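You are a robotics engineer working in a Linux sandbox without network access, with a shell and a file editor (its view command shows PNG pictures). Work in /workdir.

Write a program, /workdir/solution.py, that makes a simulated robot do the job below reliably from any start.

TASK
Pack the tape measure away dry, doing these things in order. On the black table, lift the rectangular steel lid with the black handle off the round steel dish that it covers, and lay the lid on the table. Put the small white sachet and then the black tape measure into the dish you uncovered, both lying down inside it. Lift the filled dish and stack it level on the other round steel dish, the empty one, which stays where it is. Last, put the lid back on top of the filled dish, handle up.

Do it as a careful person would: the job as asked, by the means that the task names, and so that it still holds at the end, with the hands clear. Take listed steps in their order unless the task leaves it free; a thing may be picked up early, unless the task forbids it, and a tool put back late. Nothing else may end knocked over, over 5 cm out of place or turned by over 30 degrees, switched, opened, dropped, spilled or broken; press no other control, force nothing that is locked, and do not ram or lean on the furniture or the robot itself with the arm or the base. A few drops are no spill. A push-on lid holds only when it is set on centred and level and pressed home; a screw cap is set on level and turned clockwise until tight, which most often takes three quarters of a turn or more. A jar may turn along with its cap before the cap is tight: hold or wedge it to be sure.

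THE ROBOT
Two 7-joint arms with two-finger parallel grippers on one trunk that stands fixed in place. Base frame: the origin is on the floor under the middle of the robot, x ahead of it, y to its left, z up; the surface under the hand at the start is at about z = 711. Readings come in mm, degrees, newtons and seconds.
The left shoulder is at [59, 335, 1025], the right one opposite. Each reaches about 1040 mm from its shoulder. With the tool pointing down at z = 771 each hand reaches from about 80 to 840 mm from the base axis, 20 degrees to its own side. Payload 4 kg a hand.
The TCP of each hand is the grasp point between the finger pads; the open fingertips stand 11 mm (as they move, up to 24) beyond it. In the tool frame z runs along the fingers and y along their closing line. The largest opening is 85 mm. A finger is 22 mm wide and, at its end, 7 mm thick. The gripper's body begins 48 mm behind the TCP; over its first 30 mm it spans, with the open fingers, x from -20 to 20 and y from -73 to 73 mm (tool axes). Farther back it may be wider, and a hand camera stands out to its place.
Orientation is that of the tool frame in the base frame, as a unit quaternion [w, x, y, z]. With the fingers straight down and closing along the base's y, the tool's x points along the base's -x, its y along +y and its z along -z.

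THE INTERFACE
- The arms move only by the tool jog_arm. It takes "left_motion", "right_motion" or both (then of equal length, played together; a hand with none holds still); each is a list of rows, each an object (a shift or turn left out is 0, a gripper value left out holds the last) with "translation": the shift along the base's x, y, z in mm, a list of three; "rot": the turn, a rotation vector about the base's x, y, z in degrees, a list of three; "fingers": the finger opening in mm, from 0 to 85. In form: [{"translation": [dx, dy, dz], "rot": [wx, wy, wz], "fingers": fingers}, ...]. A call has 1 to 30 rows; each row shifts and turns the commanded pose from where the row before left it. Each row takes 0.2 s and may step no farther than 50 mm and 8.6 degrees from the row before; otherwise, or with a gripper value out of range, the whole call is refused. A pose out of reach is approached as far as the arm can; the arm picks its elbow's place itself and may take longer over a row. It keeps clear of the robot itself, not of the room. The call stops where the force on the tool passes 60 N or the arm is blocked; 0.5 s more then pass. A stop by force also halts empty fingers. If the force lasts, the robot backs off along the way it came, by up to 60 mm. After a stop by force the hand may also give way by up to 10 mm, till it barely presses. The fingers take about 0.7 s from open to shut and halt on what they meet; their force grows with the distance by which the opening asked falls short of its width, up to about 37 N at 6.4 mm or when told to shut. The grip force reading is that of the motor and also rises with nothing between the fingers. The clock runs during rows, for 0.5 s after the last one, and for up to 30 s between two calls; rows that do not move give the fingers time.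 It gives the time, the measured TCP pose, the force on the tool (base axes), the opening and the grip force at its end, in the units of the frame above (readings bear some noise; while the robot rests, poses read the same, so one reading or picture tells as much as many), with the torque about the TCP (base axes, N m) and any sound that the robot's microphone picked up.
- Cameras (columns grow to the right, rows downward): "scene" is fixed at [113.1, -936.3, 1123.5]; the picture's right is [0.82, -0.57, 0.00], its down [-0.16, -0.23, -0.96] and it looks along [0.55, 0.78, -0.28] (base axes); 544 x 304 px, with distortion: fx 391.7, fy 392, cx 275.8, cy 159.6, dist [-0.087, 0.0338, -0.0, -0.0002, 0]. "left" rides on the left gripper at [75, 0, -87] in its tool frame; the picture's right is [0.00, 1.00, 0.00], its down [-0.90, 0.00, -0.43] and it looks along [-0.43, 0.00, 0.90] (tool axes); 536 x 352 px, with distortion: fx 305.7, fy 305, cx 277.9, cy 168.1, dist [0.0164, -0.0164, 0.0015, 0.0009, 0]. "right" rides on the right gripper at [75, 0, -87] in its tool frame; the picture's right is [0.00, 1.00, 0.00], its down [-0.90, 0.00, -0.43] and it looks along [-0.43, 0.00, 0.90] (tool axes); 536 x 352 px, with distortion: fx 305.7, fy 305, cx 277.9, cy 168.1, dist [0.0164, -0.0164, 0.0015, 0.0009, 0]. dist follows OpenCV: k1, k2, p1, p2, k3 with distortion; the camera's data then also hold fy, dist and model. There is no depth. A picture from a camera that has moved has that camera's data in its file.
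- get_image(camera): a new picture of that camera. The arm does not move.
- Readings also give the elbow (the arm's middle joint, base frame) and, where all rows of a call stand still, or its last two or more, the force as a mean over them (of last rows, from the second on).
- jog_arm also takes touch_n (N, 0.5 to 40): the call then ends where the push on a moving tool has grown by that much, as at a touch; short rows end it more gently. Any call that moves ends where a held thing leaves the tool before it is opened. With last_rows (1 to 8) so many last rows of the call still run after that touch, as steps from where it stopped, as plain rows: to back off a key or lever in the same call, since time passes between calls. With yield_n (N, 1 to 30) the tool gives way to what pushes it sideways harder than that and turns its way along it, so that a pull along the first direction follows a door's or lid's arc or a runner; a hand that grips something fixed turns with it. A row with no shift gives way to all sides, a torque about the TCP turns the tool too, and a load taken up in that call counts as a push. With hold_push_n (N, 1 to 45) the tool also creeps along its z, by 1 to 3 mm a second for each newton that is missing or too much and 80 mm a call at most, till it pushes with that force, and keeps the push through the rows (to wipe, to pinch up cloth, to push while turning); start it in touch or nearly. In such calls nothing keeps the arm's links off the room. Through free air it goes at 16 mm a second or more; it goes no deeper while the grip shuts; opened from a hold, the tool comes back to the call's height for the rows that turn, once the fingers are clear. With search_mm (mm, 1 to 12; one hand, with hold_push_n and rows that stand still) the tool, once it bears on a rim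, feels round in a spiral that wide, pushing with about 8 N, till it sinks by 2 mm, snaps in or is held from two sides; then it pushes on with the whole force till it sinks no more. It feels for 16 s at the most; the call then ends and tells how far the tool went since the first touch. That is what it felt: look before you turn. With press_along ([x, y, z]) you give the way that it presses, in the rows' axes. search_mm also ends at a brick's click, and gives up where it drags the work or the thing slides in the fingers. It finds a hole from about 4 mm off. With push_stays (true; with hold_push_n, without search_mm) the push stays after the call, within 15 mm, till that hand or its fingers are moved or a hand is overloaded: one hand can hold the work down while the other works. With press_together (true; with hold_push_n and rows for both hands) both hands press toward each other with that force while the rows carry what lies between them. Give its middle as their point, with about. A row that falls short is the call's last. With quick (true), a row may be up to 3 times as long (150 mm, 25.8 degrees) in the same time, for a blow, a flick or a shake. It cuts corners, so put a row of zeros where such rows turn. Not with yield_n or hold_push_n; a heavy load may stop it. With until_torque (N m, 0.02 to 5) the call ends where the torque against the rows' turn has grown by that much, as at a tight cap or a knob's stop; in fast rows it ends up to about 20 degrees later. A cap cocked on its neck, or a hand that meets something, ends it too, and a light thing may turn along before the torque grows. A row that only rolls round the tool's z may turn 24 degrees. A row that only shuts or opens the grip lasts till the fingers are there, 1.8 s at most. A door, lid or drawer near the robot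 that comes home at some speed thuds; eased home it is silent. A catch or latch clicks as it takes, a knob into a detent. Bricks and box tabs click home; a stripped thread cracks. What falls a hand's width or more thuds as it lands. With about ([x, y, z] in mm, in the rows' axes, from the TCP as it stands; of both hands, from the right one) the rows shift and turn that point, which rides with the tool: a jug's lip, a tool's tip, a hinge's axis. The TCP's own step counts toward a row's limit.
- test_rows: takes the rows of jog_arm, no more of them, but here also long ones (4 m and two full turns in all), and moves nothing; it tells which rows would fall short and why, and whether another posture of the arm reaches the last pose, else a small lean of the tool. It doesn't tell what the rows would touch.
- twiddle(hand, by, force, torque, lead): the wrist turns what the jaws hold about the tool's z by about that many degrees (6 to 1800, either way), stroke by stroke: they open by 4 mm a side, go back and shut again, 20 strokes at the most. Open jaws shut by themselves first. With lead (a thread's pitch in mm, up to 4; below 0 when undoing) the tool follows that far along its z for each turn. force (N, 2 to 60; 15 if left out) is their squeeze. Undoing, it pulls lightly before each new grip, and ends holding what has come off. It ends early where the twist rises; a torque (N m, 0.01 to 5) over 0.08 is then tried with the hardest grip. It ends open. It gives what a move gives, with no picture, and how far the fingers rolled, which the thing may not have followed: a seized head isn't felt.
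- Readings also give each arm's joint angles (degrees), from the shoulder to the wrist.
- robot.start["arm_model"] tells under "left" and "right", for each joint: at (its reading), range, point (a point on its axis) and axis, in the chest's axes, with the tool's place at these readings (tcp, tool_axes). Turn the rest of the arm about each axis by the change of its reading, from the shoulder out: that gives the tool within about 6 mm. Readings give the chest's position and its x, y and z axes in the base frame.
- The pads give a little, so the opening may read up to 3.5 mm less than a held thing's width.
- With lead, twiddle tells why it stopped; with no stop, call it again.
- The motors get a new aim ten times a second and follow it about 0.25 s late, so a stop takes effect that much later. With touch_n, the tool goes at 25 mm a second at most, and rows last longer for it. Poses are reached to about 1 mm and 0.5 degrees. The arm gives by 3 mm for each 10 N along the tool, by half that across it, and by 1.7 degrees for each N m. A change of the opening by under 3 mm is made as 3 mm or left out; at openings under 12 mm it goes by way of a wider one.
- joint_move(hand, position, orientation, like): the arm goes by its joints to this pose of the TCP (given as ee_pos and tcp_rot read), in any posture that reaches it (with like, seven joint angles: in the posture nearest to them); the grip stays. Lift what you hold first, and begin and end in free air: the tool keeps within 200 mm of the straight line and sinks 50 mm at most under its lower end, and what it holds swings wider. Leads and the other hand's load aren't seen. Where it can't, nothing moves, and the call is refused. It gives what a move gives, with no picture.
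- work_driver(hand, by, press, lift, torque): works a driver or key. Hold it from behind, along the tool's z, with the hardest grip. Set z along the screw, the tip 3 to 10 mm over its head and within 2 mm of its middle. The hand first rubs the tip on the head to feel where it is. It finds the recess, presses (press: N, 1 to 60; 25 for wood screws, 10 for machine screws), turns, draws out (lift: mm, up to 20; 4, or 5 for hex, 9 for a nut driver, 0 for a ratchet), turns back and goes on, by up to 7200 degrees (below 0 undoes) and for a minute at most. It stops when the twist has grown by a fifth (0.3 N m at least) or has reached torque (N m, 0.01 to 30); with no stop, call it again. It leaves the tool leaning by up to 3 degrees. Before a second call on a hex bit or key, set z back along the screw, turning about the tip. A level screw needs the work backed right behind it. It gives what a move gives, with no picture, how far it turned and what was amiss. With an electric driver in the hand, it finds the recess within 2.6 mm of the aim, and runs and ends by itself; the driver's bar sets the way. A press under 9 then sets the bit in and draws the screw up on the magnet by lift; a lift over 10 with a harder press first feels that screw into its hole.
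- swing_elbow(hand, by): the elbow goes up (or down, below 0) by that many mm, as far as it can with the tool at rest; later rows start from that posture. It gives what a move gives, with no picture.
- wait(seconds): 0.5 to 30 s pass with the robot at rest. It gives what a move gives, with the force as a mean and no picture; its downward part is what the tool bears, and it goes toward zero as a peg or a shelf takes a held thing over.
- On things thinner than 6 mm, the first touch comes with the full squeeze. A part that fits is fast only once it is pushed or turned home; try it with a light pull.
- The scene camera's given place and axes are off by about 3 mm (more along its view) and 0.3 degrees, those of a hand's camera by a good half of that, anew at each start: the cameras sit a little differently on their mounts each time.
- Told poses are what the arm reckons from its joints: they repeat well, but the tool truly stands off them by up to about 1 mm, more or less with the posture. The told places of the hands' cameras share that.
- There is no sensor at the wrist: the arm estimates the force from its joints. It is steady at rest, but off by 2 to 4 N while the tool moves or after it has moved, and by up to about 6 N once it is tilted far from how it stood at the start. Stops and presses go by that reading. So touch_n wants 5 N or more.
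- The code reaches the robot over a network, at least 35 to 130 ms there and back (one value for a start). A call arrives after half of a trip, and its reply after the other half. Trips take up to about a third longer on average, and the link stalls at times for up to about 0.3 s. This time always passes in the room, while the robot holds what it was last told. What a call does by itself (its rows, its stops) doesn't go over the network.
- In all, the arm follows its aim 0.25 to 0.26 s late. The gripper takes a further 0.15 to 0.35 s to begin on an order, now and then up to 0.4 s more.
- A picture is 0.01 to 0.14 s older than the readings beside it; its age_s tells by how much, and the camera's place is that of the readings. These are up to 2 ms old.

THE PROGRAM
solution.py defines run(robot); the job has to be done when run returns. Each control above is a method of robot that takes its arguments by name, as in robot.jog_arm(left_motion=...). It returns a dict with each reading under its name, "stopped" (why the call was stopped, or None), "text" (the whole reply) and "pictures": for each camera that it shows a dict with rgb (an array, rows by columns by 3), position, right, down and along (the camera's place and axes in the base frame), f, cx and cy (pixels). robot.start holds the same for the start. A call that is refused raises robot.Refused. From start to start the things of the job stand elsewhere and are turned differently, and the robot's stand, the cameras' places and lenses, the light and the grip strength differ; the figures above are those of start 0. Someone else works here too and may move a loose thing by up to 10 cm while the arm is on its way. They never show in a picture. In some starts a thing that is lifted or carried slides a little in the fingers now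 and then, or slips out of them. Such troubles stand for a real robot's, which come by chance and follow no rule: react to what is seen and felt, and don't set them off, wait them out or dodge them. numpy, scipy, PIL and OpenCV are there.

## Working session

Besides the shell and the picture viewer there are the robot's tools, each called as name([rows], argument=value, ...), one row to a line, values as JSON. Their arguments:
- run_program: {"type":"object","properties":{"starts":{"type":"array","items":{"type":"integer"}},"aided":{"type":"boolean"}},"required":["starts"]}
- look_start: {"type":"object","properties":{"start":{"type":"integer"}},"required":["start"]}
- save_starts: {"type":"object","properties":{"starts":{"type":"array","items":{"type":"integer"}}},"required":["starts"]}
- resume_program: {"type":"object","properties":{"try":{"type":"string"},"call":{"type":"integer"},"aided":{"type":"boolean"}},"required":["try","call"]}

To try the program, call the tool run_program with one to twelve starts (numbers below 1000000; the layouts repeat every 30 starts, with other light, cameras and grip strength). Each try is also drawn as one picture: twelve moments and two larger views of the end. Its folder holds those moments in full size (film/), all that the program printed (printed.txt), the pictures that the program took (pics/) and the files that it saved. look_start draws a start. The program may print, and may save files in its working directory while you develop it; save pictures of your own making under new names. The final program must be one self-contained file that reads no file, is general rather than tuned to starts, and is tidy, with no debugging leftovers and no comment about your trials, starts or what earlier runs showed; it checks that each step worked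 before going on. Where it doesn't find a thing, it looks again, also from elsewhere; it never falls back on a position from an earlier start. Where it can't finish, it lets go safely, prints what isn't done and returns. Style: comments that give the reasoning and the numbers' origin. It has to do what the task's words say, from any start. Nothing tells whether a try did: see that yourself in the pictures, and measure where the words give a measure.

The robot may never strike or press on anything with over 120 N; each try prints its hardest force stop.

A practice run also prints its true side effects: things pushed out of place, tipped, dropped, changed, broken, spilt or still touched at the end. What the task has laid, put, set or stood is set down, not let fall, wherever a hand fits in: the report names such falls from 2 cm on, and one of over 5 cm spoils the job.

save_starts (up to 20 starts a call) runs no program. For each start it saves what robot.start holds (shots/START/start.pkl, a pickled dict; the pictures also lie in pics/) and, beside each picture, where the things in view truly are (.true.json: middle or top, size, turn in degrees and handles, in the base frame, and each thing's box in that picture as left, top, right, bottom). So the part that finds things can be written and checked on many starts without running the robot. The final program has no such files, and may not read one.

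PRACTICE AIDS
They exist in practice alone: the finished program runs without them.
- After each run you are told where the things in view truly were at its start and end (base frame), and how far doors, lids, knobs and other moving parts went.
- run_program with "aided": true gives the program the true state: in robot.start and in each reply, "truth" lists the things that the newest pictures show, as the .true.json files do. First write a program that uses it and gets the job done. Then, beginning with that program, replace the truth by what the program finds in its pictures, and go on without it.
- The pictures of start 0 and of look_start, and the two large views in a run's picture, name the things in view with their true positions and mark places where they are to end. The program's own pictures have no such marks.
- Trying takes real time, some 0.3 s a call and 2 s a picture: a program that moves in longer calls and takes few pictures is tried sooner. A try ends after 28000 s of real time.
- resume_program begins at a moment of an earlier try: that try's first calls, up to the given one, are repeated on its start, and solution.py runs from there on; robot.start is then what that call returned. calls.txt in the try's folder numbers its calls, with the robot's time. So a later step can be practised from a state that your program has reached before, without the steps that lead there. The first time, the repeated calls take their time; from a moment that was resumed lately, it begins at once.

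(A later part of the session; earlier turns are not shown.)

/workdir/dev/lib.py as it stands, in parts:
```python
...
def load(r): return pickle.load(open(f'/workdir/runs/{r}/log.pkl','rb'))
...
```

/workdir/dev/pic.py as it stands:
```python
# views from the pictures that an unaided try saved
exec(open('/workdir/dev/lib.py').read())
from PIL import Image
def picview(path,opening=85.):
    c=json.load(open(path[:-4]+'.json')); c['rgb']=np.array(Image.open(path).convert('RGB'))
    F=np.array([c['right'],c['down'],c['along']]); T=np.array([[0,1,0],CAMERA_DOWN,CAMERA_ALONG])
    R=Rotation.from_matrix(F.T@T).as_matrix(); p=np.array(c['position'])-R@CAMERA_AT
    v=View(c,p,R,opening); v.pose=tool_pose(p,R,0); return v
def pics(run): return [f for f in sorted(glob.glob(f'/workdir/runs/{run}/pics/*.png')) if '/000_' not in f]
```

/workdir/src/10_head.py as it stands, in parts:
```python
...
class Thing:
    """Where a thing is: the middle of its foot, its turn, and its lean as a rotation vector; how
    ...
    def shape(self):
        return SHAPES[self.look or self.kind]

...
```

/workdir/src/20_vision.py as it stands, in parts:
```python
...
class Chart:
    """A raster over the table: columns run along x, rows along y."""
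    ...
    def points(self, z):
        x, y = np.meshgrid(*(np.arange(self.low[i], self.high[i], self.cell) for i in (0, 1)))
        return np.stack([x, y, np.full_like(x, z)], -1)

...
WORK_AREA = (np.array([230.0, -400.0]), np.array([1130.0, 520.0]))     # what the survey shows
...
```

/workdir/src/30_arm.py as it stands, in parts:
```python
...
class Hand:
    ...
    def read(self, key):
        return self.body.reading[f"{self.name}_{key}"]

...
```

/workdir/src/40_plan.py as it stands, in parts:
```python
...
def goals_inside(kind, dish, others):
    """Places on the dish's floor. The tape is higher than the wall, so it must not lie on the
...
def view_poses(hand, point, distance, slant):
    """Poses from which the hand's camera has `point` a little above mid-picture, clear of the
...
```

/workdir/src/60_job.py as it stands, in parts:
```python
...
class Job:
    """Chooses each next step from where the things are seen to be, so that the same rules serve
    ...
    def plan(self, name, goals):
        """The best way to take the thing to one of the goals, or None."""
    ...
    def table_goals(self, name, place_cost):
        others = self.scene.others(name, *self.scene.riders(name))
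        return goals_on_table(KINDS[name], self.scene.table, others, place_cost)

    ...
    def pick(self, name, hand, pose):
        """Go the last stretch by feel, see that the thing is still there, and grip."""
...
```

run_program(starts=[1030,1031,1032,1033,1034,1035,1036,1037,1038,1039])

```text
start 1030: the program ran to its end; ended at 309 s after 198 calls; force stops 0; side effects: none; picture: runs/031_start1030/film.png
truly, at the start (base frame, mm): parts bath lid middle [814.0, 36.0, 772.0], turned -90.0 degrees; black card table top [734.0, 166.0, 711.0], turned -90.0 degrees; desiccant sachet middle [432.0, -49.0, 713.0], turned 69.0 degrees; steel parts dish middle [814.0, 36.0, 732.0], turned -90.0 degrees; tape measure middle [886.0, 244.0, 728.0], turned -116.0 degrees; steel parts dish middle [757.0, -193.0, 732.0], turned -115.0 degrees; caliper slider middle [447.0, 247.0, 719.0], slid to 55.0 (shut 0.0, open 150.0); caliper lock screw middle [437.0, 225.0, 716.0], turned to 0.0 degrees (shut 0.0, open 120.0); loom connector middle [522.0, 420.0, 802.0], turned to -1.1 degrees (shut -15.0, open 60.0); dial caliper middle [429.0, 255.0, 714.0], turned -170.0 degrees; caliper thumb wheel middle [417.0, 255.0, 715.0], turned to 573.0 degrees (shut -20.0, open 1600.0); phone power key middle [674.0, 224.0, 717.0], slid to -0.0 (shut 0.0, open 1.0); loom tail middle [477.0, 473.0, 800.0], turned to 0.0 degrees (shut -50.0, open 50.0); long bush bracket middle [368.0, 415.0, 768.0], turned to -0.0 degrees (shut 0.0, open 60.0); phone volume key middle [701.0, 266.0, 717.0], slid to -0.0 (shut 0.0, open 1.0); mobile phone middle [719.0, 221.0, 716.0], turned -123.0 degrees
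truly, at the end (base frame, mm): parts bath lid middle [756.0, -191.0, 790.0], turned -50.0 degrees; black card table top [734.0, 166.0, 711.0], turned -90.0 degrees; desiccant sachet middle [723.0, -203.0, 741.0], turned 105.0 degrees; steel parts dish middle [757.0, -193.0, 746.0], turned -74.0 degrees; tape measure middle [778.0, -187.0, 756.0], turned -75.0 degrees; steel parts dish middle [757.0, -193.0, 732.0], turned -115.0 degrees; loom connector middle [522.0, 420.0, 802.0], turned to -1.1 degrees (shut -15.0, open 60.0); long bush bracket middle [368.0, 415.0, 768.0], turned to -0.0 degrees (shut 0.0, open 60.0); caliper slider middle [447.0, 247.0, 719.0], slid to 55.0 (shut 0.0, open 150.0); dial caliper middle [429.0, 255.0, 714.0], turned -170.0 degrees; sway bar middle [582.0, 590.0, 757.0], turned -81.0 degrees; red test probe middle [600.0, -397.0, 722.0], turned 90.0 degrees; two-core probe lead middle [668.0, -558.0, 714.0]; test supply power key middle [755.0, -476.0, 738.0], slid to -0.0 (shut 0.0, open 2.0); blue bleed nipple cap middle [773.0, 570.0, 788.0], turned -81.0 degrees
truly, parts that move: caliper slider slides from 0 (shut) to 150 (open) mm: 55 at the start, 55 to 55 on the way, 55 at the end; caliper lock screw turns from 0 (shut) to 120 (open) degrees: 0 at the start, 0 to 0 on the way, 0 at the end; loom connector turns from -15 (shut) to 60 (open) degrees: -1.1 at the start, -1.1 to -1.1 on the way, -1.1 at the end; caliper thumb wheel turns from -20 (shut) to 1600 (open) degrees: 573 at the start, 573 to 573 on the way, 573 at the end; phone power key slides from 0 (shut) to 1 (open) mm: -0 at the start, -0 to -0 on the way, -0 at the end; loom tail turns from -50 (shut) to 50 (open) degrees: 0 at the start, 0 to 0 on the way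, 0 at the end; long bush bracket turns from 0 (shut) to 60 (open) degrees: -0 at the start, -0 to -0 on the way, -0 at the end; phone volume key slides from 0 (shut) to 1 (open) mm: -0 at the start, -0 to -0 on the way, -0 at the end
Trouble: the lid is no longer under the hand.
The tape measure is packed away.

start 1031: the program ran to its end; ended at 270 s after 184 calls; force stops 0; side effects: none; picture: runs/031_start1031/film.png
truly, at the start (base frame, mm): parts bath lid middle [764.0, 87.0, 772.0], turned -90.0 degrees; black card table top [684.0, 217.0, 711.0], turned -90.0 degrees; desiccant sachet middle [323.0, 173.0, 713.0], turned 141.0 degrees; steel parts dish middle [764.0, 87.0, 732.0], turned -90.0 degrees; tape measure middle [856.0, 265.0, 728.0], turned -88.0 degrees; steel parts dish middle [559.0, -148.0, 732.0], turned -8.0 degrees; loom connector middle [472.0, 470.0, 802.0], turned to -1.1 degrees (shut -15.0, open 60.0); loom tail middle [427.0, 523.0, 800.0], turned to 0.0 degrees (shut -50.0, open 50.0); caliper slider middle [397.0, 297.0, 719.0], slid to 55.0 (shut 0.0, open 150.0); sway bar middle [532.0, 640.0, 757.0], turned -81.0 degrees; phone power key middle [624.0, 275.0, 717.0], slid to -0.0 (shut 0.0, open 1.0); dial caliper middle [379.0, 305.0, 714.0], turned -170.0 degrees; phone volume key middle [651.0, 316.0, 717.0], slid to -0.0 (shut 0.0, open 1.0); long bush bracket middle [318.0, 465.0, 768.0], turned to -0.0 degrees (shut 0.0, open 60.0); mobile phone middle [669.0, 271.0, 716.0], turned -123.0 degrees; red test probe middle [550.0, -347.0, 722.0], turned 90.0 degrees
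truly, at the end (base frame, mm): parts bath lid middle [560.0, -146.0, 790.0], turned -70.0 degrees; black card table top [684.0, 217.0, 711.0], turned -90.0 degrees; desiccant sachet middle [531.0, -168.0, 741.0], turned 124.0 degrees; steel parts dish middle [559.0, -147.0, 746.0], turned -87.0 degrees; tape measure middle [574.0, -135.0, 756.0], turned -57.0 degrees; steel parts dish middle [559.0, -148.0, 732.0], turned -7.0 degrees; loom connector middle [472.0, 470.0, 802.0], turned to -1.1 degrees (shut -15.0, open 60.0); loom tail middle [427.0, 523.0, 800.0], turned to 0.0 degrees (shut -50.0, open 50.0); long bush bracket middle [318.0, 465.0, 768.0], turned to -0.0 degrees (shut 0.0, open 60.0); caliper slider middle [397.0, 297.0, 719.0], slid to 55.0 (shut 0.0, open 150.0); dial caliper middle [379.0, 305.0, 714.0], turned -170.0 degrees; red test probe middle [550.0, -347.0, 722.0], turned 90.0 degrees; sway bar middle [532.0, 640.0, 757.0], turned -81.0 degrees; two-core probe lead middle [618.0, -507.0, 714.0]; tape hook middle [562.0, -160.0, 753.0], slid to -0.0 (shut 0.0, open 210.0); tape lock slide middle [549.0, -147.0, 753.0], slid to 0.0 (shut 0.0, open 6.0)
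truly, parts that move: loom connector turns from -15 (shut) to 60 (open) degrees: -1.1 at the start, -1.1 to -1.1 on the way, -1.1 at the end; loom tail turns from -50 (shut) to 50 (open) degrees: 0 at the start, 0 to 0 on the way, 0 at the end; caliper slider slides from 0 (shut) to 150 (open) mm: 55 at the start, 55 to 55 on the way, 55 at the end; phone power key slides from 0 (shut) to 1 (open) mm: -0 at the start, -0 to -0 on the way, -0 at the end; phone volume key slides from 0 (shut) to 1 (open) mm: -0 at the start, -0 to -0 on the way, -0 at the end; long bush bracket turns from 0 (shut) to 60 (open) degrees: -0 at the start, -0 to -0 on the way, -0 at the end; test supply power key slides from 0 (shut) to 2 (open) mm: -0 at the start, -0 to -0 on the way, -0 at the end; caliper lock screw turns from 0 (shut) to 120 (open) degrees: 0 at the start, 0 to 0 on the way, 0 at the end
The tape measure is packed away.

start 1032: the program ran to its end; ended at 163 s after 113 calls; force stops 0; side effects: none; picture: runs/031_start1032/film.png
truly, at the start (base frame, mm): parts bath lid middle [636.0, 64.0, 772.0], turned 90.0 degrees; black card table top [716.0, -66.0, 711.0], turned 90.0 degrees; desiccant sachet middle [968.0, -29.0, 713.0], turned -160.0 degrees; steel parts dish middle [636.0, 64.0, 732.0], turned 90.0 degrees; tape measure middle [564.0, -102.0, 728.0], turned 25.0 degrees; steel parts dish middle [853.0, 269.0, 732.0], turned -19.0 degrees; yellow square head middle [438.0, -190.0, 721.0], slid to 0.0 (shut -20.0, open 301.0); square lock nut middle [429.0, -178.0, 724.0], turned to 180.0 degrees (shut 0.0, open 180.0); short bush bracket middle [427.0, -419.0, 780.0], turned to 0.0 degrees (shut 0.0, open 45.0); tape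 lock slide middle [572.0, -129.0, 725.0], slid to 0.0 (shut 0.0, open 6.0); tape hook middle [587.0, -118.0, 725.0], slid to -0.0 (shut 0.0, open 210.0); test supply middle [613.0, 540.0, 763.0], turned 90.0 degrees; combination square middle [431.0, -40.0, 717.0], turned 76.0 degrees; blue bleed nipple cap middle [677.0, -470.0, 788.0], turned 99.0 degrees; mobile phone middle [732.0, -121.0, 716.0], turned 57.0 degrees; test supply plug middle [467.0, 670.0, 811.0], turned 90.0 degrees
truly, at the end (base frame, mm): parts bath lid middle [472.0, 256.0, 730.0], turned 180.0 degrees; black card table top [716.0, -66.0, 711.0], turned 90.0 degrees; desiccant sachet middle [1034.0, 30.0, 713.0], turned -145.0 degrees; steel parts dish middle [636.0, 64.0, 732.0], turned 90.0 degrees; tape measure middle [564.0, -102.0, 728.0], turned 25.0 degrees; steel parts dish middle [853.0, 269.0, 732.0], turned -19.0 degrees; short bush bracket middle [427.0, -419.0, 780.0], turned to 0.0 degrees (shut 0.0, open 45.0); far sway bar arm middle [334.0, -543.0, 753.0], turned to -0.0 degrees (shut 0.0, open 25.0); test supply plug middle [467.0, 670.0, 811.0], turned 90.0 degrees; test supply middle [613.0, 540.0, 763.0], turned 90.0 degrees; blue bleed nipple cap middle [677.0, -470.0, 788.0], turned 99.0 degrees; yellow square head middle [438.0, -190.0, 721.0], slid to 0.0 (shut -20.0, open 301.0)
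truly, parts that move: yellow square head slides from -20 (shut) to 301 (open) mm: 0 at the start, 0 to 0 on the way, 0 at the end; square lock nut turns from 0 (shut) to 180 (open) degrees: 180 at the start, 180 to 180 on the way, 180 at the end; short bush bracket turns from 0 (shut) to 45 (open) degrees: 0 at the start, 0 to 0 on the way, 0 at the end; tape lock slide slides from 0 (shut) to 6 (open) mm: 0 at the start, 0 to 0 on the way, 0 at the end; tape hook slides from 0 (shut) to 210 (open) mm: -0 at the start, -0 to -0 on the way, -0 at the end; far sway bar arm turns from 0 (shut) to 25 (open) degrees: -0 at the start, -0 to -0 on the way, -0 at the end; test supply power key slides from 0 (shut) to 2 (open) mm: -0 at the start, -0 to -0 on the way, -0 at the end; loom connector turns from -15 (shut) to 60 (open) degrees: -1.1 at the start, -1.1 to -1.1 on the way, -1.1 at the end
Trouble: the sachet is no longer under the hand.
Trouble: no hand can look there.
Trouble: no hand can look there.
Trouble: no hand can look there.
Trouble: no hand can look there.
Trouble: no hand can look there.
Trouble: no hand can look there.
Not done: putting the sachet into the dish; putting the tape into the dish; stacking the dish on the other one; putting the lid back on.

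start 1033: the program ran to its end; ended at 268 s after 182 calls; force stops 0; side effects: none; picture: runs/031_start1033/film.png
truly, at the start (base frame, mm): parts bath lid middle [814.0, 36.0, 772.0], turned -90.0 degrees; black card table top [734.0, 166.0, 711.0], turned -90.0 degrees; desiccant sachet middle [435.0, 7.0, 713.0], turned 113.0 degrees; steel parts dish middle [814.0, 36.0, 732.0], turned -90.0 degrees; tape measure middle [857.0, 235.0, 728.0], turned -168.0 degrees; steel parts dish middle [611.0, -64.0, 732.0], turned -75.0 degrees; loom connector middle [522.0, 420.0, 802.0], turned to -1.1 degrees (shut -15.0, open 60.0); caliper slider middle [447.0, 247.0, 719.0], slid to 55.0 (shut 0.0, open 150.0); caliper lock screw middle [437.0, 225.0, 716.0], turned to 0.0 degrees (shut 0.0, open 120.0); dial caliper middle [429.0, 255.0, 714.0], turned -170.0 degrees; caliper thumb wheel middle [417.0, 255.0, 715.0], turned to 573.0 degrees (shut -20.0, open 1600.0); loom tail middle [477.0, 473.0, 800.0], turned to 0.0 degrees (shut -50.0, open 50.0); long bush bracket middle [368.0, 415.0, 768.0], turned to -0.0 degrees (shut 0.0, open 60.0); red test probe middle [600.0, -397.0, 722.0], turned 90.0 degrees; phone power key middle [674.0, 224.0, 717.0], slid to -0.0 (shut 0.0, open 1.0); phone volume key middle [701.0, 266.0, 717.0], slid to -0.0 (shut 0.0, open 1.0)
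truly, at the end (base frame, mm): parts bath lid middle [612.0, -65.0, 791.0], turned 30.0 degrees; black card table top [734.0, 166.0, 711.0], turned -90.0 degrees; steel parts dish middle [611.0, -64.0, 746.0], turned -86.0 degrees; steel parts dish middle [611.0, -64.0, 732.0], turned -75.0 degrees; loom tail middle [477.0, 473.0, 800.0], turned to 0.0 degrees (shut -50.0, open 50.0); loom connector middle [522.0, 420.0, 802.0], turned to -1.1 degrees (shut -15.0, open 60.0); long bush bracket middle [368.0, 415.0, 768.0], turned to -0.0 degrees (shut 0.0, open 60.0); caliper slider middle [447.0, 247.0, 719.0], slid to 55.0 (shut 0.0, open 150.0); dial caliper middle [429.0, 255.0, 714.0], turned -170.0 degrees; sway bar middle [582.0, 590.0, 757.0], turned -81.0 degrees; red test probe middle [600.0, -397.0, 722.0], turned 90.0 degrees; two-core probe lead middle [668.0, -558.0, 714.0]
truly, parts that move: loom connector turns from -15 (shut) to 60 (open) degrees: -1.1 at the start, -1.1 to -1.1 on the way, -1.1 at the end; caliper slider slides from 0 (shut) to 150 (open) mm: 55 at the start, 55 to 55 on the way, 55 at the end; caliper lock screw turns from 0 (shut) to 120 (open) degrees: 0 at the start, 0 to 0 on the way, 0 at the end; caliper thumb wheel turns from -20 (shut) to 1600 (open) degrees: 573 at the start, 573 to 573 on the way, 573 at the end; loom tail turns from -50 (shut) to 50 (open) degrees: 0 at the start, 0 to 0 on the way, 0 at the end; long bush bracket turns from 0 (shut) to 60 (open) degrees: -0 at the start, -0 to -0 on the way, -0 at the end; phone power key slides from 0 (shut) to 1 (open) mm: -0 at the start, -0 to -0 on the way, -0 at the end; phone volume key slides from 0 (shut) to 1 (open) mm: -0 at the start, -0 to -0 on the way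, -0 at the end
The tape measure is packed away.

start 1034: the program ran to its end; ended at 298 s after 178 calls; force stops 0; side effects: none; picture: runs/031_start1034/film.png
truly, at the start (base frame, mm): parts bath lid middle [586.0, 63.0, 772.0], turned 90.0 degrees; black card table top [666.0, -66.0, 711.0], turned 90.0 degrees; desiccant sachet middle [968.0, 170.0, 713.0], turned -56.0 degrees; steel parts dish middle [586.0, 63.0, 732.0], turned 90.0 degrees; tape measure middle [495.0, -88.0, 728.0], turned 17.0 degrees; steel parts dish middle [582.0, 277.0, 732.0], turned -31.0 degrees; tape lock slide middle [500.0, -116.0, 725.0], slid to 0.0 (shut 0.0, open 6.0); tape hook middle [516.0, -107.0, 725.0], slid to -0.0 (shut 0.0, open 210.0); yellow square head middle [388.0, -190.0, 721.0], slid to 0.0 (shut -20.0, open 301.0); mobile phone middle [681.0, -121.0, 716.0], turned 57.0 degrees; short bush bracket middle [377.0, -419.0, 780.0], turned to 0.0 degrees (shut 0.0, open 45.0); combination square middle [381.0, -40.0, 717.0], turned 76.0 degrees; test supply middle [563.0, 540.0, 763.0], turned 90.0 degrees; blue bleed nipple cap middle [627.0, -470.0, 788.0], turned 99.0 degrees; sway bar middle [818.0, -490.0, 757.0], turned 99.0 degrees; test supply plug middle [417.0, 670.0, 811.0], turned 90.0 degrees
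truly, at the end (base frame, mm): parts bath lid middle [582.0, 275.0, 790.0], turned 90.0 degrees; black card table top [666.0, -66.0, 711.0], turned 90.0 degrees; steel parts dish middle [582.0, 277.0, 746.0], turned 72.0 degrees; steel parts dish middle [582.0, 277.0, 732.0], turned -31.0 degrees; short bush bracket middle [377.0, -419.0, 780.0], turned to 0.0 degrees (shut 0.0, open 45.0); blue bleed nipple cap middle [627.0, -470.0, 788.0], turned 99.0 degrees; test supply middle [563.0, 540.0, 763.0], turned 90.0 degrees; far sway bar arm middle [284.0, -544.0, 753.0], turned to -0.0 degrees (shut 0.0, open 25.0); test supply plug middle [417.0, 670.0, 811.0], turned 90.0 degrees; yellow square head middle [388.0, -190.0, 721.0], slid to 0.0 (shut -20.0, open 301.0); sway bar middle [818.0, -490.0, 757.0], turned 99.0 degrees
truly, parts that move: tape lock slide slides from 0 (shut) to 6 (open) mm: 0 at the start, 0 to 0 on the way, 0 at the end; tape hook slides from 0 (shut) to 210 (open) mm: -0 at the start, -0 to -0 on the way, -0 at the end; yellow square head slides from -20 (shut) to 301 (open) mm: 0 at the start, 0 to 0 on the way, 0 at the end; short bush bracket turns from 0 (shut) to 45 (open) degrees: 0 at the start, 0 to 0 on the way, 0 at the end; far sway bar arm turns from 0 (shut) to 25 (open) degrees: -0 at the start, -0 to -0 on the way, -0 at the end; square lock nut turns from 0 (shut) to 180 (open) degrees: 180 at the start, 180 to 180 on the way, 180 at the end; loom connector turns from -15 (shut) to 60 (open) degrees: -1.1 at the start, -1.1 to -1.1 on the way, -1.1 at the end; phone volume key slides from 0 (shut) to 1 (open) mm: -0 at the start, -0 to -0 on the way, -0 at the end
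The tape measure is packed away.

start 1035: the program ran to its end; ended at 264 s after 187 calls; force stops 0; side effects: none; picture: runs/031_start1035/film.png
truly, at the start (base frame, mm): parts bath lid middle [536.0, 63.0, 772.0], turned 90.0 degrees; black card table top [616.0, -66.0, 711.0], turned 90.0 degrees; desiccant sachet middle [805.0, 100.0, 713.0], turned 29.0 degrees; steel parts dish middle [536.0, 63.0, 732.0], turned 90.0 degrees; tape measure middle [472.0, -114.0, 728.0], turned -163.0 degrees; steel parts dish middle [848.0, 220.0, 732.0], turned 4.0 degrees; tape hook middle [451.0, -95.0, 725.0], slid to -0.0 (shut 0.0, open 210.0); tape lock slide middle [467.0, -86.0, 725.0], slid to 0.0 (shut 0.0, open 6.0); mobile phone middle [631.0, -121.0, 716.0], turned 57.0 degrees; yellow square head middle [338.0, -190.0, 721.0], slid to 0.0 (shut -20.0, open 301.0); blue bleed nipple cap middle [577.0, -470.0, 788.0], turned 99.0 degrees; short bush bracket middle [327.0, -419.0, 780.0], turned to 0.0 degrees (shut 0.0, open 45.0); test supply middle [513.0, 540.0, 763.0], turned 90.0 degrees; sway bar middle [768.0, -490.0, 757.0], turned 99.0 degrees; combination square middle [331.0, -40.0, 717.0], turned 76.0 degrees; loom connector middle [828.0, -320.0, 802.0], turned to -1.1 degrees (shut -15.0, open 60.0)
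truly, at the end (base frame, mm): parts bath lid middle [847.0, 222.0, 790.0], turned 150.0 degrees; black card table top [616.0, -66.0, 711.0], turned 90.0 degrees; steel parts dish middle [848.0, 220.0, 746.0], turned 121.0 degrees; steel parts dish middle [848.0, 220.0, 732.0], turned 3.0 degrees; short bush bracket middle [327.0, -419.0, 780.0], turned to 0.0 degrees (shut 0.0, open 45.0); blue bleed nipple cap middle [577.0, -470.0, 788.0], turned 99.0 degrees; test supply middle [513.0, 540.0, 763.0], turned 90.0 degrees; test supply plug middle [367.0, 670.0, 811.0], turned 90.0 degrees; far sway bar arm middle [234.0, -544.0, 753.0], turned to -0.0 degrees (shut 0.0, open 25.0); yellow square head middle [338.0, -190.0, 721.0], slid to 0.0 (shut -20.0, open 301.0); sway bar middle [768.0, -490.0, 757.0], turned 99.0 degrees; red test probe middle [750.0, 497.0, 722.0], turned -90.0 degrees
truly, parts that move: tape hook slides from 0 (shut) to 210 (open) mm: -0 at the start, -0 to -0 on the way, -0 at the end; tape lock slide slides from 0 (shut) to 6 (open) mm: 0 at the start, 0 to 0 on the way, 0 at the end; yellow square head slides from -20 (shut) to 301 (open) mm: 0 at the start, 0 to 0 on the way, 0 at the end; short bush bracket turns from 0 (shut) to 45 (open) degrees: 0 at the start, 0 to 0 on the way, 0 at the end; loom connector turns from -15 (shut) to 60 (open) degrees: -1.1 at the start, -1.1 to -1.1 on the way, -1.1 at the end; far sway bar arm turns from 0 (shut) to 25 (open) degrees: -0 at the start, -0 to -0 on the way, -0 at the end; square lock nut turns from 0 (shut) to 180 (open) degrees: 180 at the start, 180 to 180 on the way, 180 at the end; caliper slider slides from 0 (shut) to 150 (open) mm: 55 at the start, 55 to 55 on the way, 55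 at the end
The tape measure is packed away.

start 1036: the program ran to its end; ended at 325 s after 202 calls; force stops 0; side effects: none; picture: runs/031_start1036/film.png
truly, at the start (base frame, mm): parts bath lid middle [814.0, 36.0, 772.0], turned -90.0 degrees; black card table top [734.0, 166.0, 711.0], turned -90.0 degrees; desiccant sachet middle [545.0, 63.0, 713.0], turned 156.0 degrees; steel parts dish middle [814.0, 36.0, 732.0], turned -90.0 degrees; tape measure middle [856.0, 179.0, 728.0], turned 100.0 degrees; steel parts dish middle [457.0, -173.0, 732.0], turned -160.0 degrees; loom connector middle [522.0, 420.0, 802.0], turned to -1.1 degrees (shut -15.0, open 60.0); loom tail middle [477.0, 473.0, 800.0], turned to 0.0 degrees (shut -50.0, open 50.0); long bush bracket middle [368.0, 415.0, 768.0], turned to -0.0 degrees (shut 0.0, open 60.0); caliper slider middle [447.0, 247.0, 719.0], slid to 55.0 (shut 0.0, open 150.0); dial caliper middle [429.0, 255.0, 714.0], turned -170.0 degrees; caliper thumb wheel middle [417.0, 255.0, 715.0], turned to 573.0 degrees (shut -20.0, open 1600.0); caliper lock screw middle [437.0, 225.0, 716.0], turned to 0.0 degrees (shut 0.0, open 120.0); sway bar middle [582.0, 590.0, 757.0], turned -81.0 degrees; phone power key middle [674.0, 224.0, 717.0], slid to -0.0 (shut 0.0, open 1.0); red test probe middle [600.0, -397.0, 722.0], turned 90.0 degrees
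truly, at the end (base frame, mm): parts bath lid middle [455.0, -174.0, 790.0], turned -60.0 degrees; black card table top [734.0, 166.0, 711.0], turned -90.0 degrees; desiccant sachet middle [427.0, -192.0, 741.0], turned -149.0 degrees; steel parts dish middle [456.0, -174.0, 746.0], turned -58.0 degrees; tape measure middle [476.0, -169.0, 756.0], turned 122.0 degrees; steel parts dish middle [456.0, -174.0, 732.0], turned -159.0 degrees; loom tail middle [477.0, 473.0, 800.0], turned to 0.0 degrees (shut -50.0, open 50.0); loom connector middle [522.0, 420.0, 802.0], turned to -1.1 degrees (shut -15.0, open 60.0); long bush bracket middle [368.0, 415.0, 768.0], turned to -0.0 degrees (shut 0.0, open 60.0); caliper slider middle [447.0, 247.0, 719.0], slid to 55.0 (shut 0.0, open 150.0); dial caliper middle [429.0, 255.0, 714.0], turned -170.0 degrees; sway bar middle [582.0, 590.0, 757.0], turned -81.0 degrees; red test probe middle [600.0, -397.0, 722.0], turned 90.0 degrees; tape hook middle [489.0, -144.0, 753.0], slid to -0.0 (shut 0.0, open 210.0); two-core probe lead middle [668.0, -558.0, 714.0]
truly, parts that move: loom connector turns from -15 (shut) to 60 (open) degrees: -1.1 at the start, -1.1 to -1.1 on the way, -1.1 at the end; loom tail turns from -50 (shut) to 50 (open) degrees: 0 at the start, 0 to 0 on the way, 0 at the end; long bush bracket turns from 0 (shut) to 60 (open) degrees: -0 at the start, -0 to -0 on the way, -0 at the end; caliper slider slides from 0 (shut) to 150 (open) mm: 55 at the start, 55 to 55 on the way, 55 at the end; caliper thumb wheel turns from -20 (shut) to 1600 (open) degrees: 573 at the start, 573 to 573 on the way, 573 at the end; caliper lock screw turns from 0 (shut) to 120 (open) degrees: 0 at the start, 0 to 0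 on the way, 0 at the end; phone power key slides from 0 (shut) to 1 (open) mm: -0 at the start, -0 to -0 on the way, -0 at the end; phone volume key slides from 0 (shut) to 1 (open) mm: -0 at the start, -0 to -0 on the way, -0 at the end
The tape measure is packed away.

start 1037: the program ran to its end; ended at 332 s after 254 calls; force stops 0; side effects: none; picture: runs/031_start1037/film.png
truly, at the start (base frame, mm): parts bath lid middle [586.0, 64.0, 772.0], turned 90.0 degrees; black card table top [666.0, -66.0, 711.0], turned 90.0 degrees; desiccant sachet middle [745.0, 176.0, 713.0], turned -85.0 degrees; steel parts dish middle [586.0, 64.0, 732.0], turned 90.0 degrees; tape measure middle [493.0, -115.0, 728.0], turned -120.0 degrees; steel parts dish middle [923.0, 234.0, 732.0], turned -39.0 degrees; tape hook middle [465.0, -115.0, 725.0], slid to -0.0 (shut 0.0, open 210.0); tape lock slide middle [471.0, -98.0, 725.0], slid to 0.0 (shut 0.0, open 6.0); yellow square head middle [388.0, -190.0, 721.0], slid to 0.0 (shut -20.0, open 301.0); mobile phone middle [682.0, -121.0, 716.0], turned 57.0 degrees; combination square middle [381.0, -40.0, 717.0], turned 76.0 degrees; short bush bracket middle [377.0, -419.0, 780.0], turned to 0.0 degrees (shut 0.0, open 45.0); sway bar middle [819.0, -490.0, 757.0], turned 99.0 degrees; test supply middle [563.0, 540.0, 763.0], turned 90.0 degrees; loom connector middle [878.0, -320.0, 802.0], turned to -1.1 degrees (shut -15.0, open 60.0)
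truly, at the end (base frame, mm): parts bath lid middle [923.0, 236.0, 790.0], turned 149.0 degrees; black card table top [666.0, -66.0, 711.0], turned 90.0 degrees; steel parts dish middle [923.0, 235.0, 746.0], turned 85.0 degrees; tape measure middle [922.0, 214.0, 756.0], turned 173.0 degrees; steel parts dish middle [923.0, 234.0, 732.0], turned -39.0 degrees; short bush bracket middle [377.0, -419.0, 780.0], turned to 0.0 degrees (shut 0.0, open 45.0); blue bleed nipple cap middle [627.0, -470.0, 788.0], turned 99.0 degrees; test supply middle [563.0, 540.0, 763.0], turned 90.0 degrees; far sway bar arm middle [284.0, -543.0, 753.0], turned to -0.0 degrees (shut 0.0, open 25.0); test supply plug middle [417.0, 670.0, 811.0], turned 90.0 degrees; yellow square head middle [388.0, -190.0, 721.0], slid to 0.0 (shut -20.0, open 301.0); test supply power key middle [645.0, 576.0, 738.0], slid to -0.0 (shut 0.0, open 2.0); sway bar middle [819.0, -490.0, 757.0], turned 99.0 degrees
truly, parts that move: tape hook slides from 0 (shut) to 210 (open) mm: -0 at the start, -0 to -0 on the way, -0 at the end; tape lock slide slides from 0 (shut) to 6 (open) mm: 0 at the start, 0 to 0 on the way, 0 at the end; yellow square head slides from -20 (shut) to 301 (open) mm: 0 at the start, 0 to 0 on the way, 0 at the end; short bush bracket turns from 0 (shut) to 45 (open) degrees: 0 at the start, 0 to 0 on the way, 0 at the end; loom connector turns from -15 (shut) to 60 (open) degrees: -1.1 at the start, -1.1 to -1.1 on the way, -1.1 at the end; far sway bar arm turns from 0 (shut) to 25 (open) degrees: -0 at the start, -0 to -0 on the way, -0 at the end; square lock nut turns from 0 (shut) to 180 (open) degrees: 180 at the start, 180 to 180 on the way, 180 at the end; test supply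 power key slides from 0 (shut) to 2 (open) mm: -0 at the start, -0 to -0 on the way, -0 at the end
Trouble: the lid is not between the fingers.
Trouble: the lid slipped out of the fingers.
Trouble: the left hand cannot reach so far.
The tape measure is packed away.

start 1038: the program ran to its end; ended at 264 s after 173 calls; force stops 0; side effects: none; picture: runs/031_start1038/film.png
truly, at the start (base frame, mm): parts bath lid middle [536.0, 63.0, 772.0], turned 90.0 degrees; black card table top [616.0, -66.0, 711.0], turned 90.0 degrees; desiccant sachet middle [712.0, 191.0, 713.0], turned 178.0 degrees; steel parts dish middle [536.0, 63.0, 732.0], turned 90.0 degrees; tape measure middle [465.0, -132.0, 728.0], turned 124.0 degrees; steel parts dish middle [859.0, 173.0, 732.0], turned -163.0 degrees; test supply middle [513.0, 540.0, 763.0], turned 90.0 degrees; tape hook middle [477.0, -106.0, 725.0], slid to -0.0 (shut 0.0, open 210.0); square lock nut middle [329.0, -179.0, 724.0], turned to 180.0 degrees (shut 0.0, open 180.0); yellow square head middle [338.0, -190.0, 721.0], slid to -0.0 (shut -20.0, open 301.0); combination square middle [331.0, -40.0, 717.0], turned 76.0 degrees; red test probe middle [750.0, 497.0, 722.0], turned -90.0 degrees; mobile phone middle [631.0, -121.0, 716.0], turned 57.0 degrees; test supply plug middle [367.0, 670.0, 811.0], turned 90.0 degrees; test supply cord middle [397.0, 643.0, 731.0]; short bush bracket middle [327.0, -419.0, 780.0], turned to 0.0 degrees (shut 0.0, open 45.0)
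truly, at the end (base frame, mm): parts bath lid middle [861.0, 172.0, 790.0], turned -109.0 degrees; black card table top [616.0, -66.0, 711.0], turned 90.0 degrees; steel parts dish middle [859.0, 173.0, 746.0], turned 154.0 degrees; steel parts dish middle [859.0, 173.0, 732.0], turned -163.0 degrees; short bush bracket middle [327.0, -419.0, 780.0], turned to 0.0 degrees (shut 0.0, open 45.0); blue bleed nipple cap middle [577.0, -470.0, 788.0], turned 99.0 degrees; test supply middle [513.0, 540.0, 763.0], turned 90.0 degrees; test supply plug middle [367.0, 670.0, 811.0], turned 90.0 degrees; far sway bar arm middle [234.0, -544.0, 753.0], turned to -0.0 degrees (shut 0.0, open 25.0); yellow square head middle [338.0, -190.0, 721.0], slid to -0.0 (shut -20.0, open 301.0); test supply cord middle [397.0, 643.0, 731.0]; square lock nut middle [329.0, -179.0, 724.0], turned to 180.0 degrees (shut 0.0, open 180.0); sway bar middle [768.0, -490.0, 757.0], turned 99.0 degrees
truly, parts that move: tape hook slides from 0 (shut) to 210 (open) mm: -0 at the start, -0 to -0 on the way, -0 at the end; square lock nut turns from 0 (shut) to 180 (open) degrees: 180 at the start, 180 to 180 on the way, 180 at the end; yellow square head slides from -20 (shut) to 301 (open) mm: -0 at the start, -0 to -0 on the way, -0 at the end; short bush bracket turns from 0 (shut) to 45 (open) degrees: 0 at the start, 0 to 0 on the way, 0 at the end; far sway bar arm turns from 0 (shut) to 25 (open) degrees: -0 at the start, -0 to -0 on the way, -0 at the end; tape lock slide slides from 0 (shut) to 6 (open) mm: 0 at the start, 0 to 0 on the way, 0 at the end; phone power key slides from 0 (shut) to 1 (open) mm: -0 at the start, -0 to -0 on the way, -0 at the end; loom connector turns from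 -15 (shut) to 60 (open) degrees: -1.1 at the start, -1.1 to -1.1 on the way, -1.1 at the end
The tape measure is packed away.

start 1039: the program ran to its end; ended at 354 s after 244 calls; force stops 0; side effects: none; picture: runs/031_start1039/film.png
truly, at the start (base frame, mm): parts bath lid middle [586.0, 113.0, 772.0], turned 90.0 degrees; black card table top [666.0, -16.0, 711.0], turned 90.0 degrees; desiccant sachet middle [878.0, 82.0, 713.0], turned 126.0 degrees; steel parts dish middle [586.0, 113.0, 732.0], turned 90.0 degrees; tape measure middle [529.0, -56.0, 728.0], turned -121.0 degrees; steel parts dish middle [624.0, 313.0, 732.0], turned -83.0 degrees; square lock nut middle [379.0, -129.0, 724.0], turned to 180.0 degrees (shut 0.0, open 180.0); yellow square head middle [388.0, -140.0, 721.0], slid to -0.0 (shut -20.0, open 301.0); tape hook middle [501.0, -56.0, 725.0], slid to -0.0 (shut 0.0, open 210.0); tape lock slide middle [507.0, -39.0, 725.0], slid to 0.0 (shut 0.0, open 6.0); test supply middle [563.0, 590.0, 763.0], turned 90.0 degrees; short bush bracket middle [377.0, -369.0, 780.0], turned to 0.0 degrees (shut 0.0, open 45.0); combination square middle [381.0, 10.0, 717.0], turned 76.0 degrees; mobile phone middle [681.0, -71.0, 716.0], turned 57.0 degrees
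truly, at the end (base frame, mm): parts bath lid middle [624.0, 315.0, 790.0], turned 90.0 degrees; black card table top [666.0, -16.0, 711.0], turned 90.0 degrees; steel parts dish middle [624.0, 313.0, 746.0], turned 155.0 degrees; steel parts dish middle [624.0, 313.0, 732.0], turned -82.0 degrees; short bush bracket middle [377.0, -369.0, 780.0], turned to 0.0 degrees (shut 0.0, open 45.0); blue bleed nipple cap middle [627.0, -420.0, 788.0], turned 99.0 degrees; far sway bar arm middle [284.0, -494.0, 753.0], turned to -0.0 degrees (shut 0.0, open 25.0); test supply middle [563.0, 590.0, 763.0], turned 90.0 degrees; test supply plug middle [417.0, 720.0, 811.0], turned 90.0 degrees; yellow square head middle [388.0, -140.0, 721.0], slid to -0.0 (shut -20.0, open 301.0); sway bar middle [818.0, -440.0, 757.0], turned 99.0 degrees
truly, parts that move: square lock nut turns from 0 (shut) to 180 (open) degrees: 180 at the start, 180 to 180 on the way, 180 at the end; yellow square head slides from -20 (shut) to 301 (open) mm: -0 at the start, -0 to -0 on the way, -0 at the end; tape hook slides from 0 (shut) to 210 (open) mm: -0 at the start, -0 to -0 on the way, -0 at the end; tape lock slide slides from 0 (shut) to 6 (open) mm: 0 at the start, 0 to 0 on the way, 0 at the end; short bush bracket turns from 0 (shut) to 45 (open) degrees: 0 at the start, 0 to 0 on the way, 0 at the end; far sway bar arm turns from 0 (shut) to 25 (open) degrees: -0 at the start, -0 to -0 on the way, -0 at the end; phone power key slides from 0 (shut) to 1 (open) mm: -0 at the start, -0 to -0 on the way, -0 at the end; phone volume key slides from 0 (shut) to 1 (open) mm: -0 at the start, -0 to -0 on the way, -0 at the end
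Trouble: the lid slipped out of the fingers.
Trouble: the sachet slipped out of the fingers.
Trouble: the tape slipped out of the fingers.
The tape measure is packed away.
```

View /workdir/runs/031_start1032/film.png

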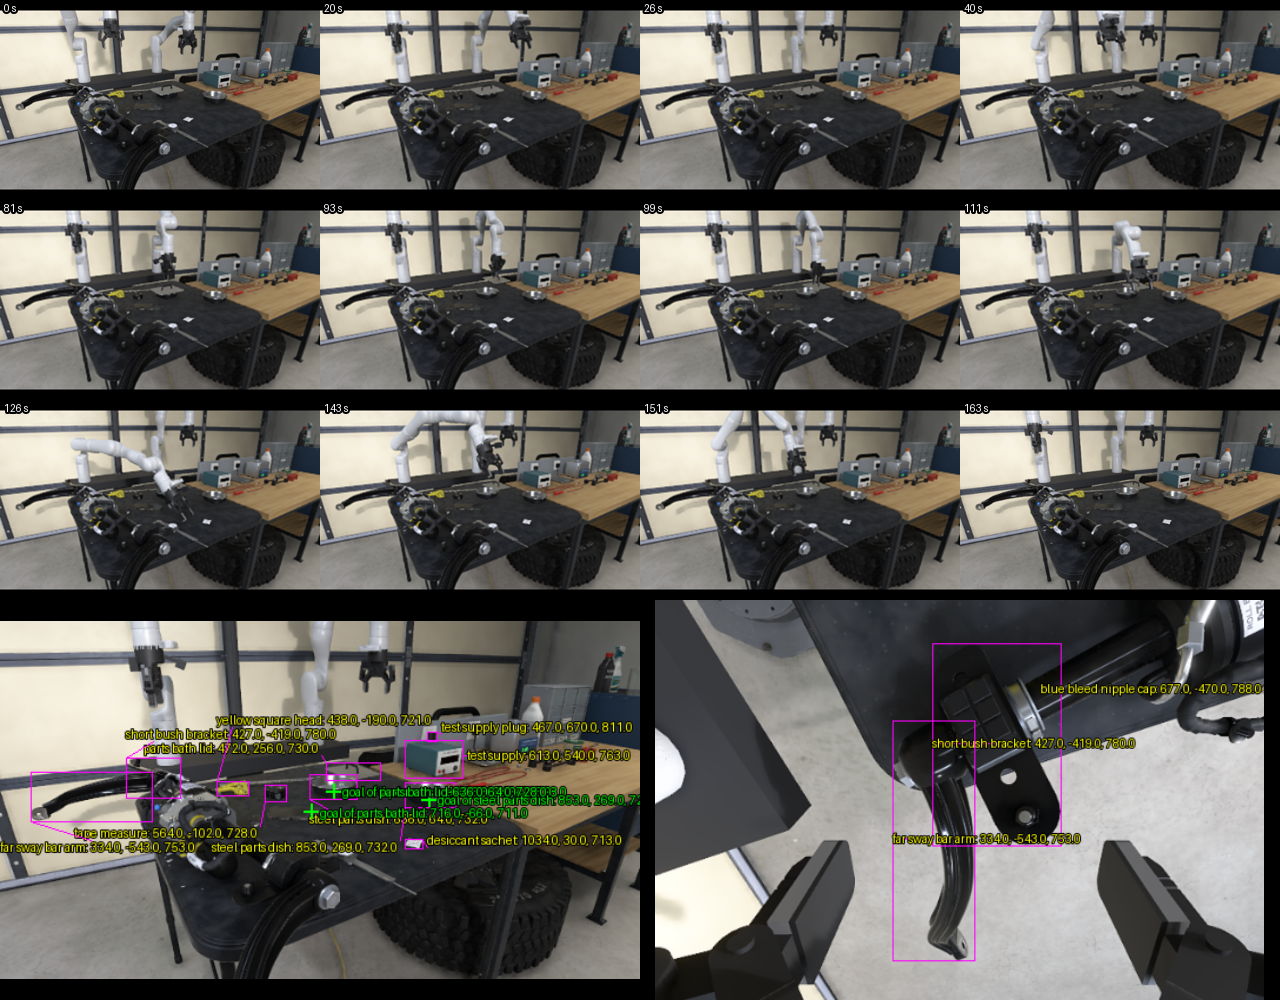

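```bash
cd /workdir && python3 - <<'E'
exec(open('/workdir/dev/pic.py').read())
class Rb: pass
rb=Rb(); rb.start=pickle.load(open('shots/12/start.pkl','rb')); job=Job(rb); K=job.known
h=job.body.hands[0]; print(h.shoulder,h.upper,h.fore,h.length)
ch=Chart(*WORK_AREA,2.0); job.scene.table=(ch,np.full(ch.points(0).shape[:2],100,np.float32))
K['dish']=Thing('dish',np.array([636,64,711.]),score=1)
for at,yaw in (((1034,30),-145),((1030,30),-145),((1025,30),-145),((1020,30),-145),((1038,30),-145),((1042,30),-145),((1034,30),0),((1034,30),70)):
    K['sachet']=Thing('sachet',np.array([*at,711.]),yaw,score=1)
    p=job.plan('sachet',goals_inside('sachet',K['dish'],[]))
    q=job.plan('sachet',job.table_goals('sachet',partial(onward_cost,job.body.hands,target=K['dish'])))
    print(at,yaw,round(np.hypot(at[0]-59,at[1]-335)),p and (round(p.cost,1),p.pick.round()),q and (round(q.cost,1),q.pick.round()))
for d,s in ((260,8),(340,28),(400,28)):
    print(d,[len(view_poses(h,np.array([1034,30,711.]),d,s)[0]) for h in job.body.hands])
# moves by the other person in all logged tries
for r in sorted(glob.glob('/workdir/runs/*/log.pkl')):
    try: log=pickle.load(open(r,'rb'))
    except Exception as e: continue
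    first=None
    for l in log:
        if 'sachet' in l['name'] and ('carry' in l['name']): break
        T=[t for t in (l.get('truth') or []) if t['name']=='desiccant sachet']
        if not T: continue
        c=np.array(T[0]['centre'])
        if first is None: first=c; last=c
        last=c
    if first is not None and np.linalg.norm(last-first)>25 and last[2]<716:
        rr=lambda c:min(np.hypot(c[0]-59,c[1]-335),np.hypot(c[0]-59,c[1]+335))
        print(r.split('/')[-2],first,last,round(np.linalg.norm(last-first)),'reach',round(rr(first)),'->',round(rr(last)))
E
```

```text
[  60.   329.9 1024.8] 420.83808050127783 314.42967417214294 309.5007269781446Traceback (most recent call last):
  File "<stdin>", line 10, in <module>
  File "<string>", line 1389, in table_goals
  File "<string>", line 934, in goals_on_table
  File "<string>", line 164, in sample
cv2.error: OpenCV(4.12.0) /io/opencv/modules/imgproc/src/imgwarp.cpp:1713: error: (-215:Assertion failed) dst.cols < SHRT_MAX && dst.rows < SHRT_MAX && src.cols < SHRT_MAX && src.rows < SHRT_MAX in function 'remap'
```

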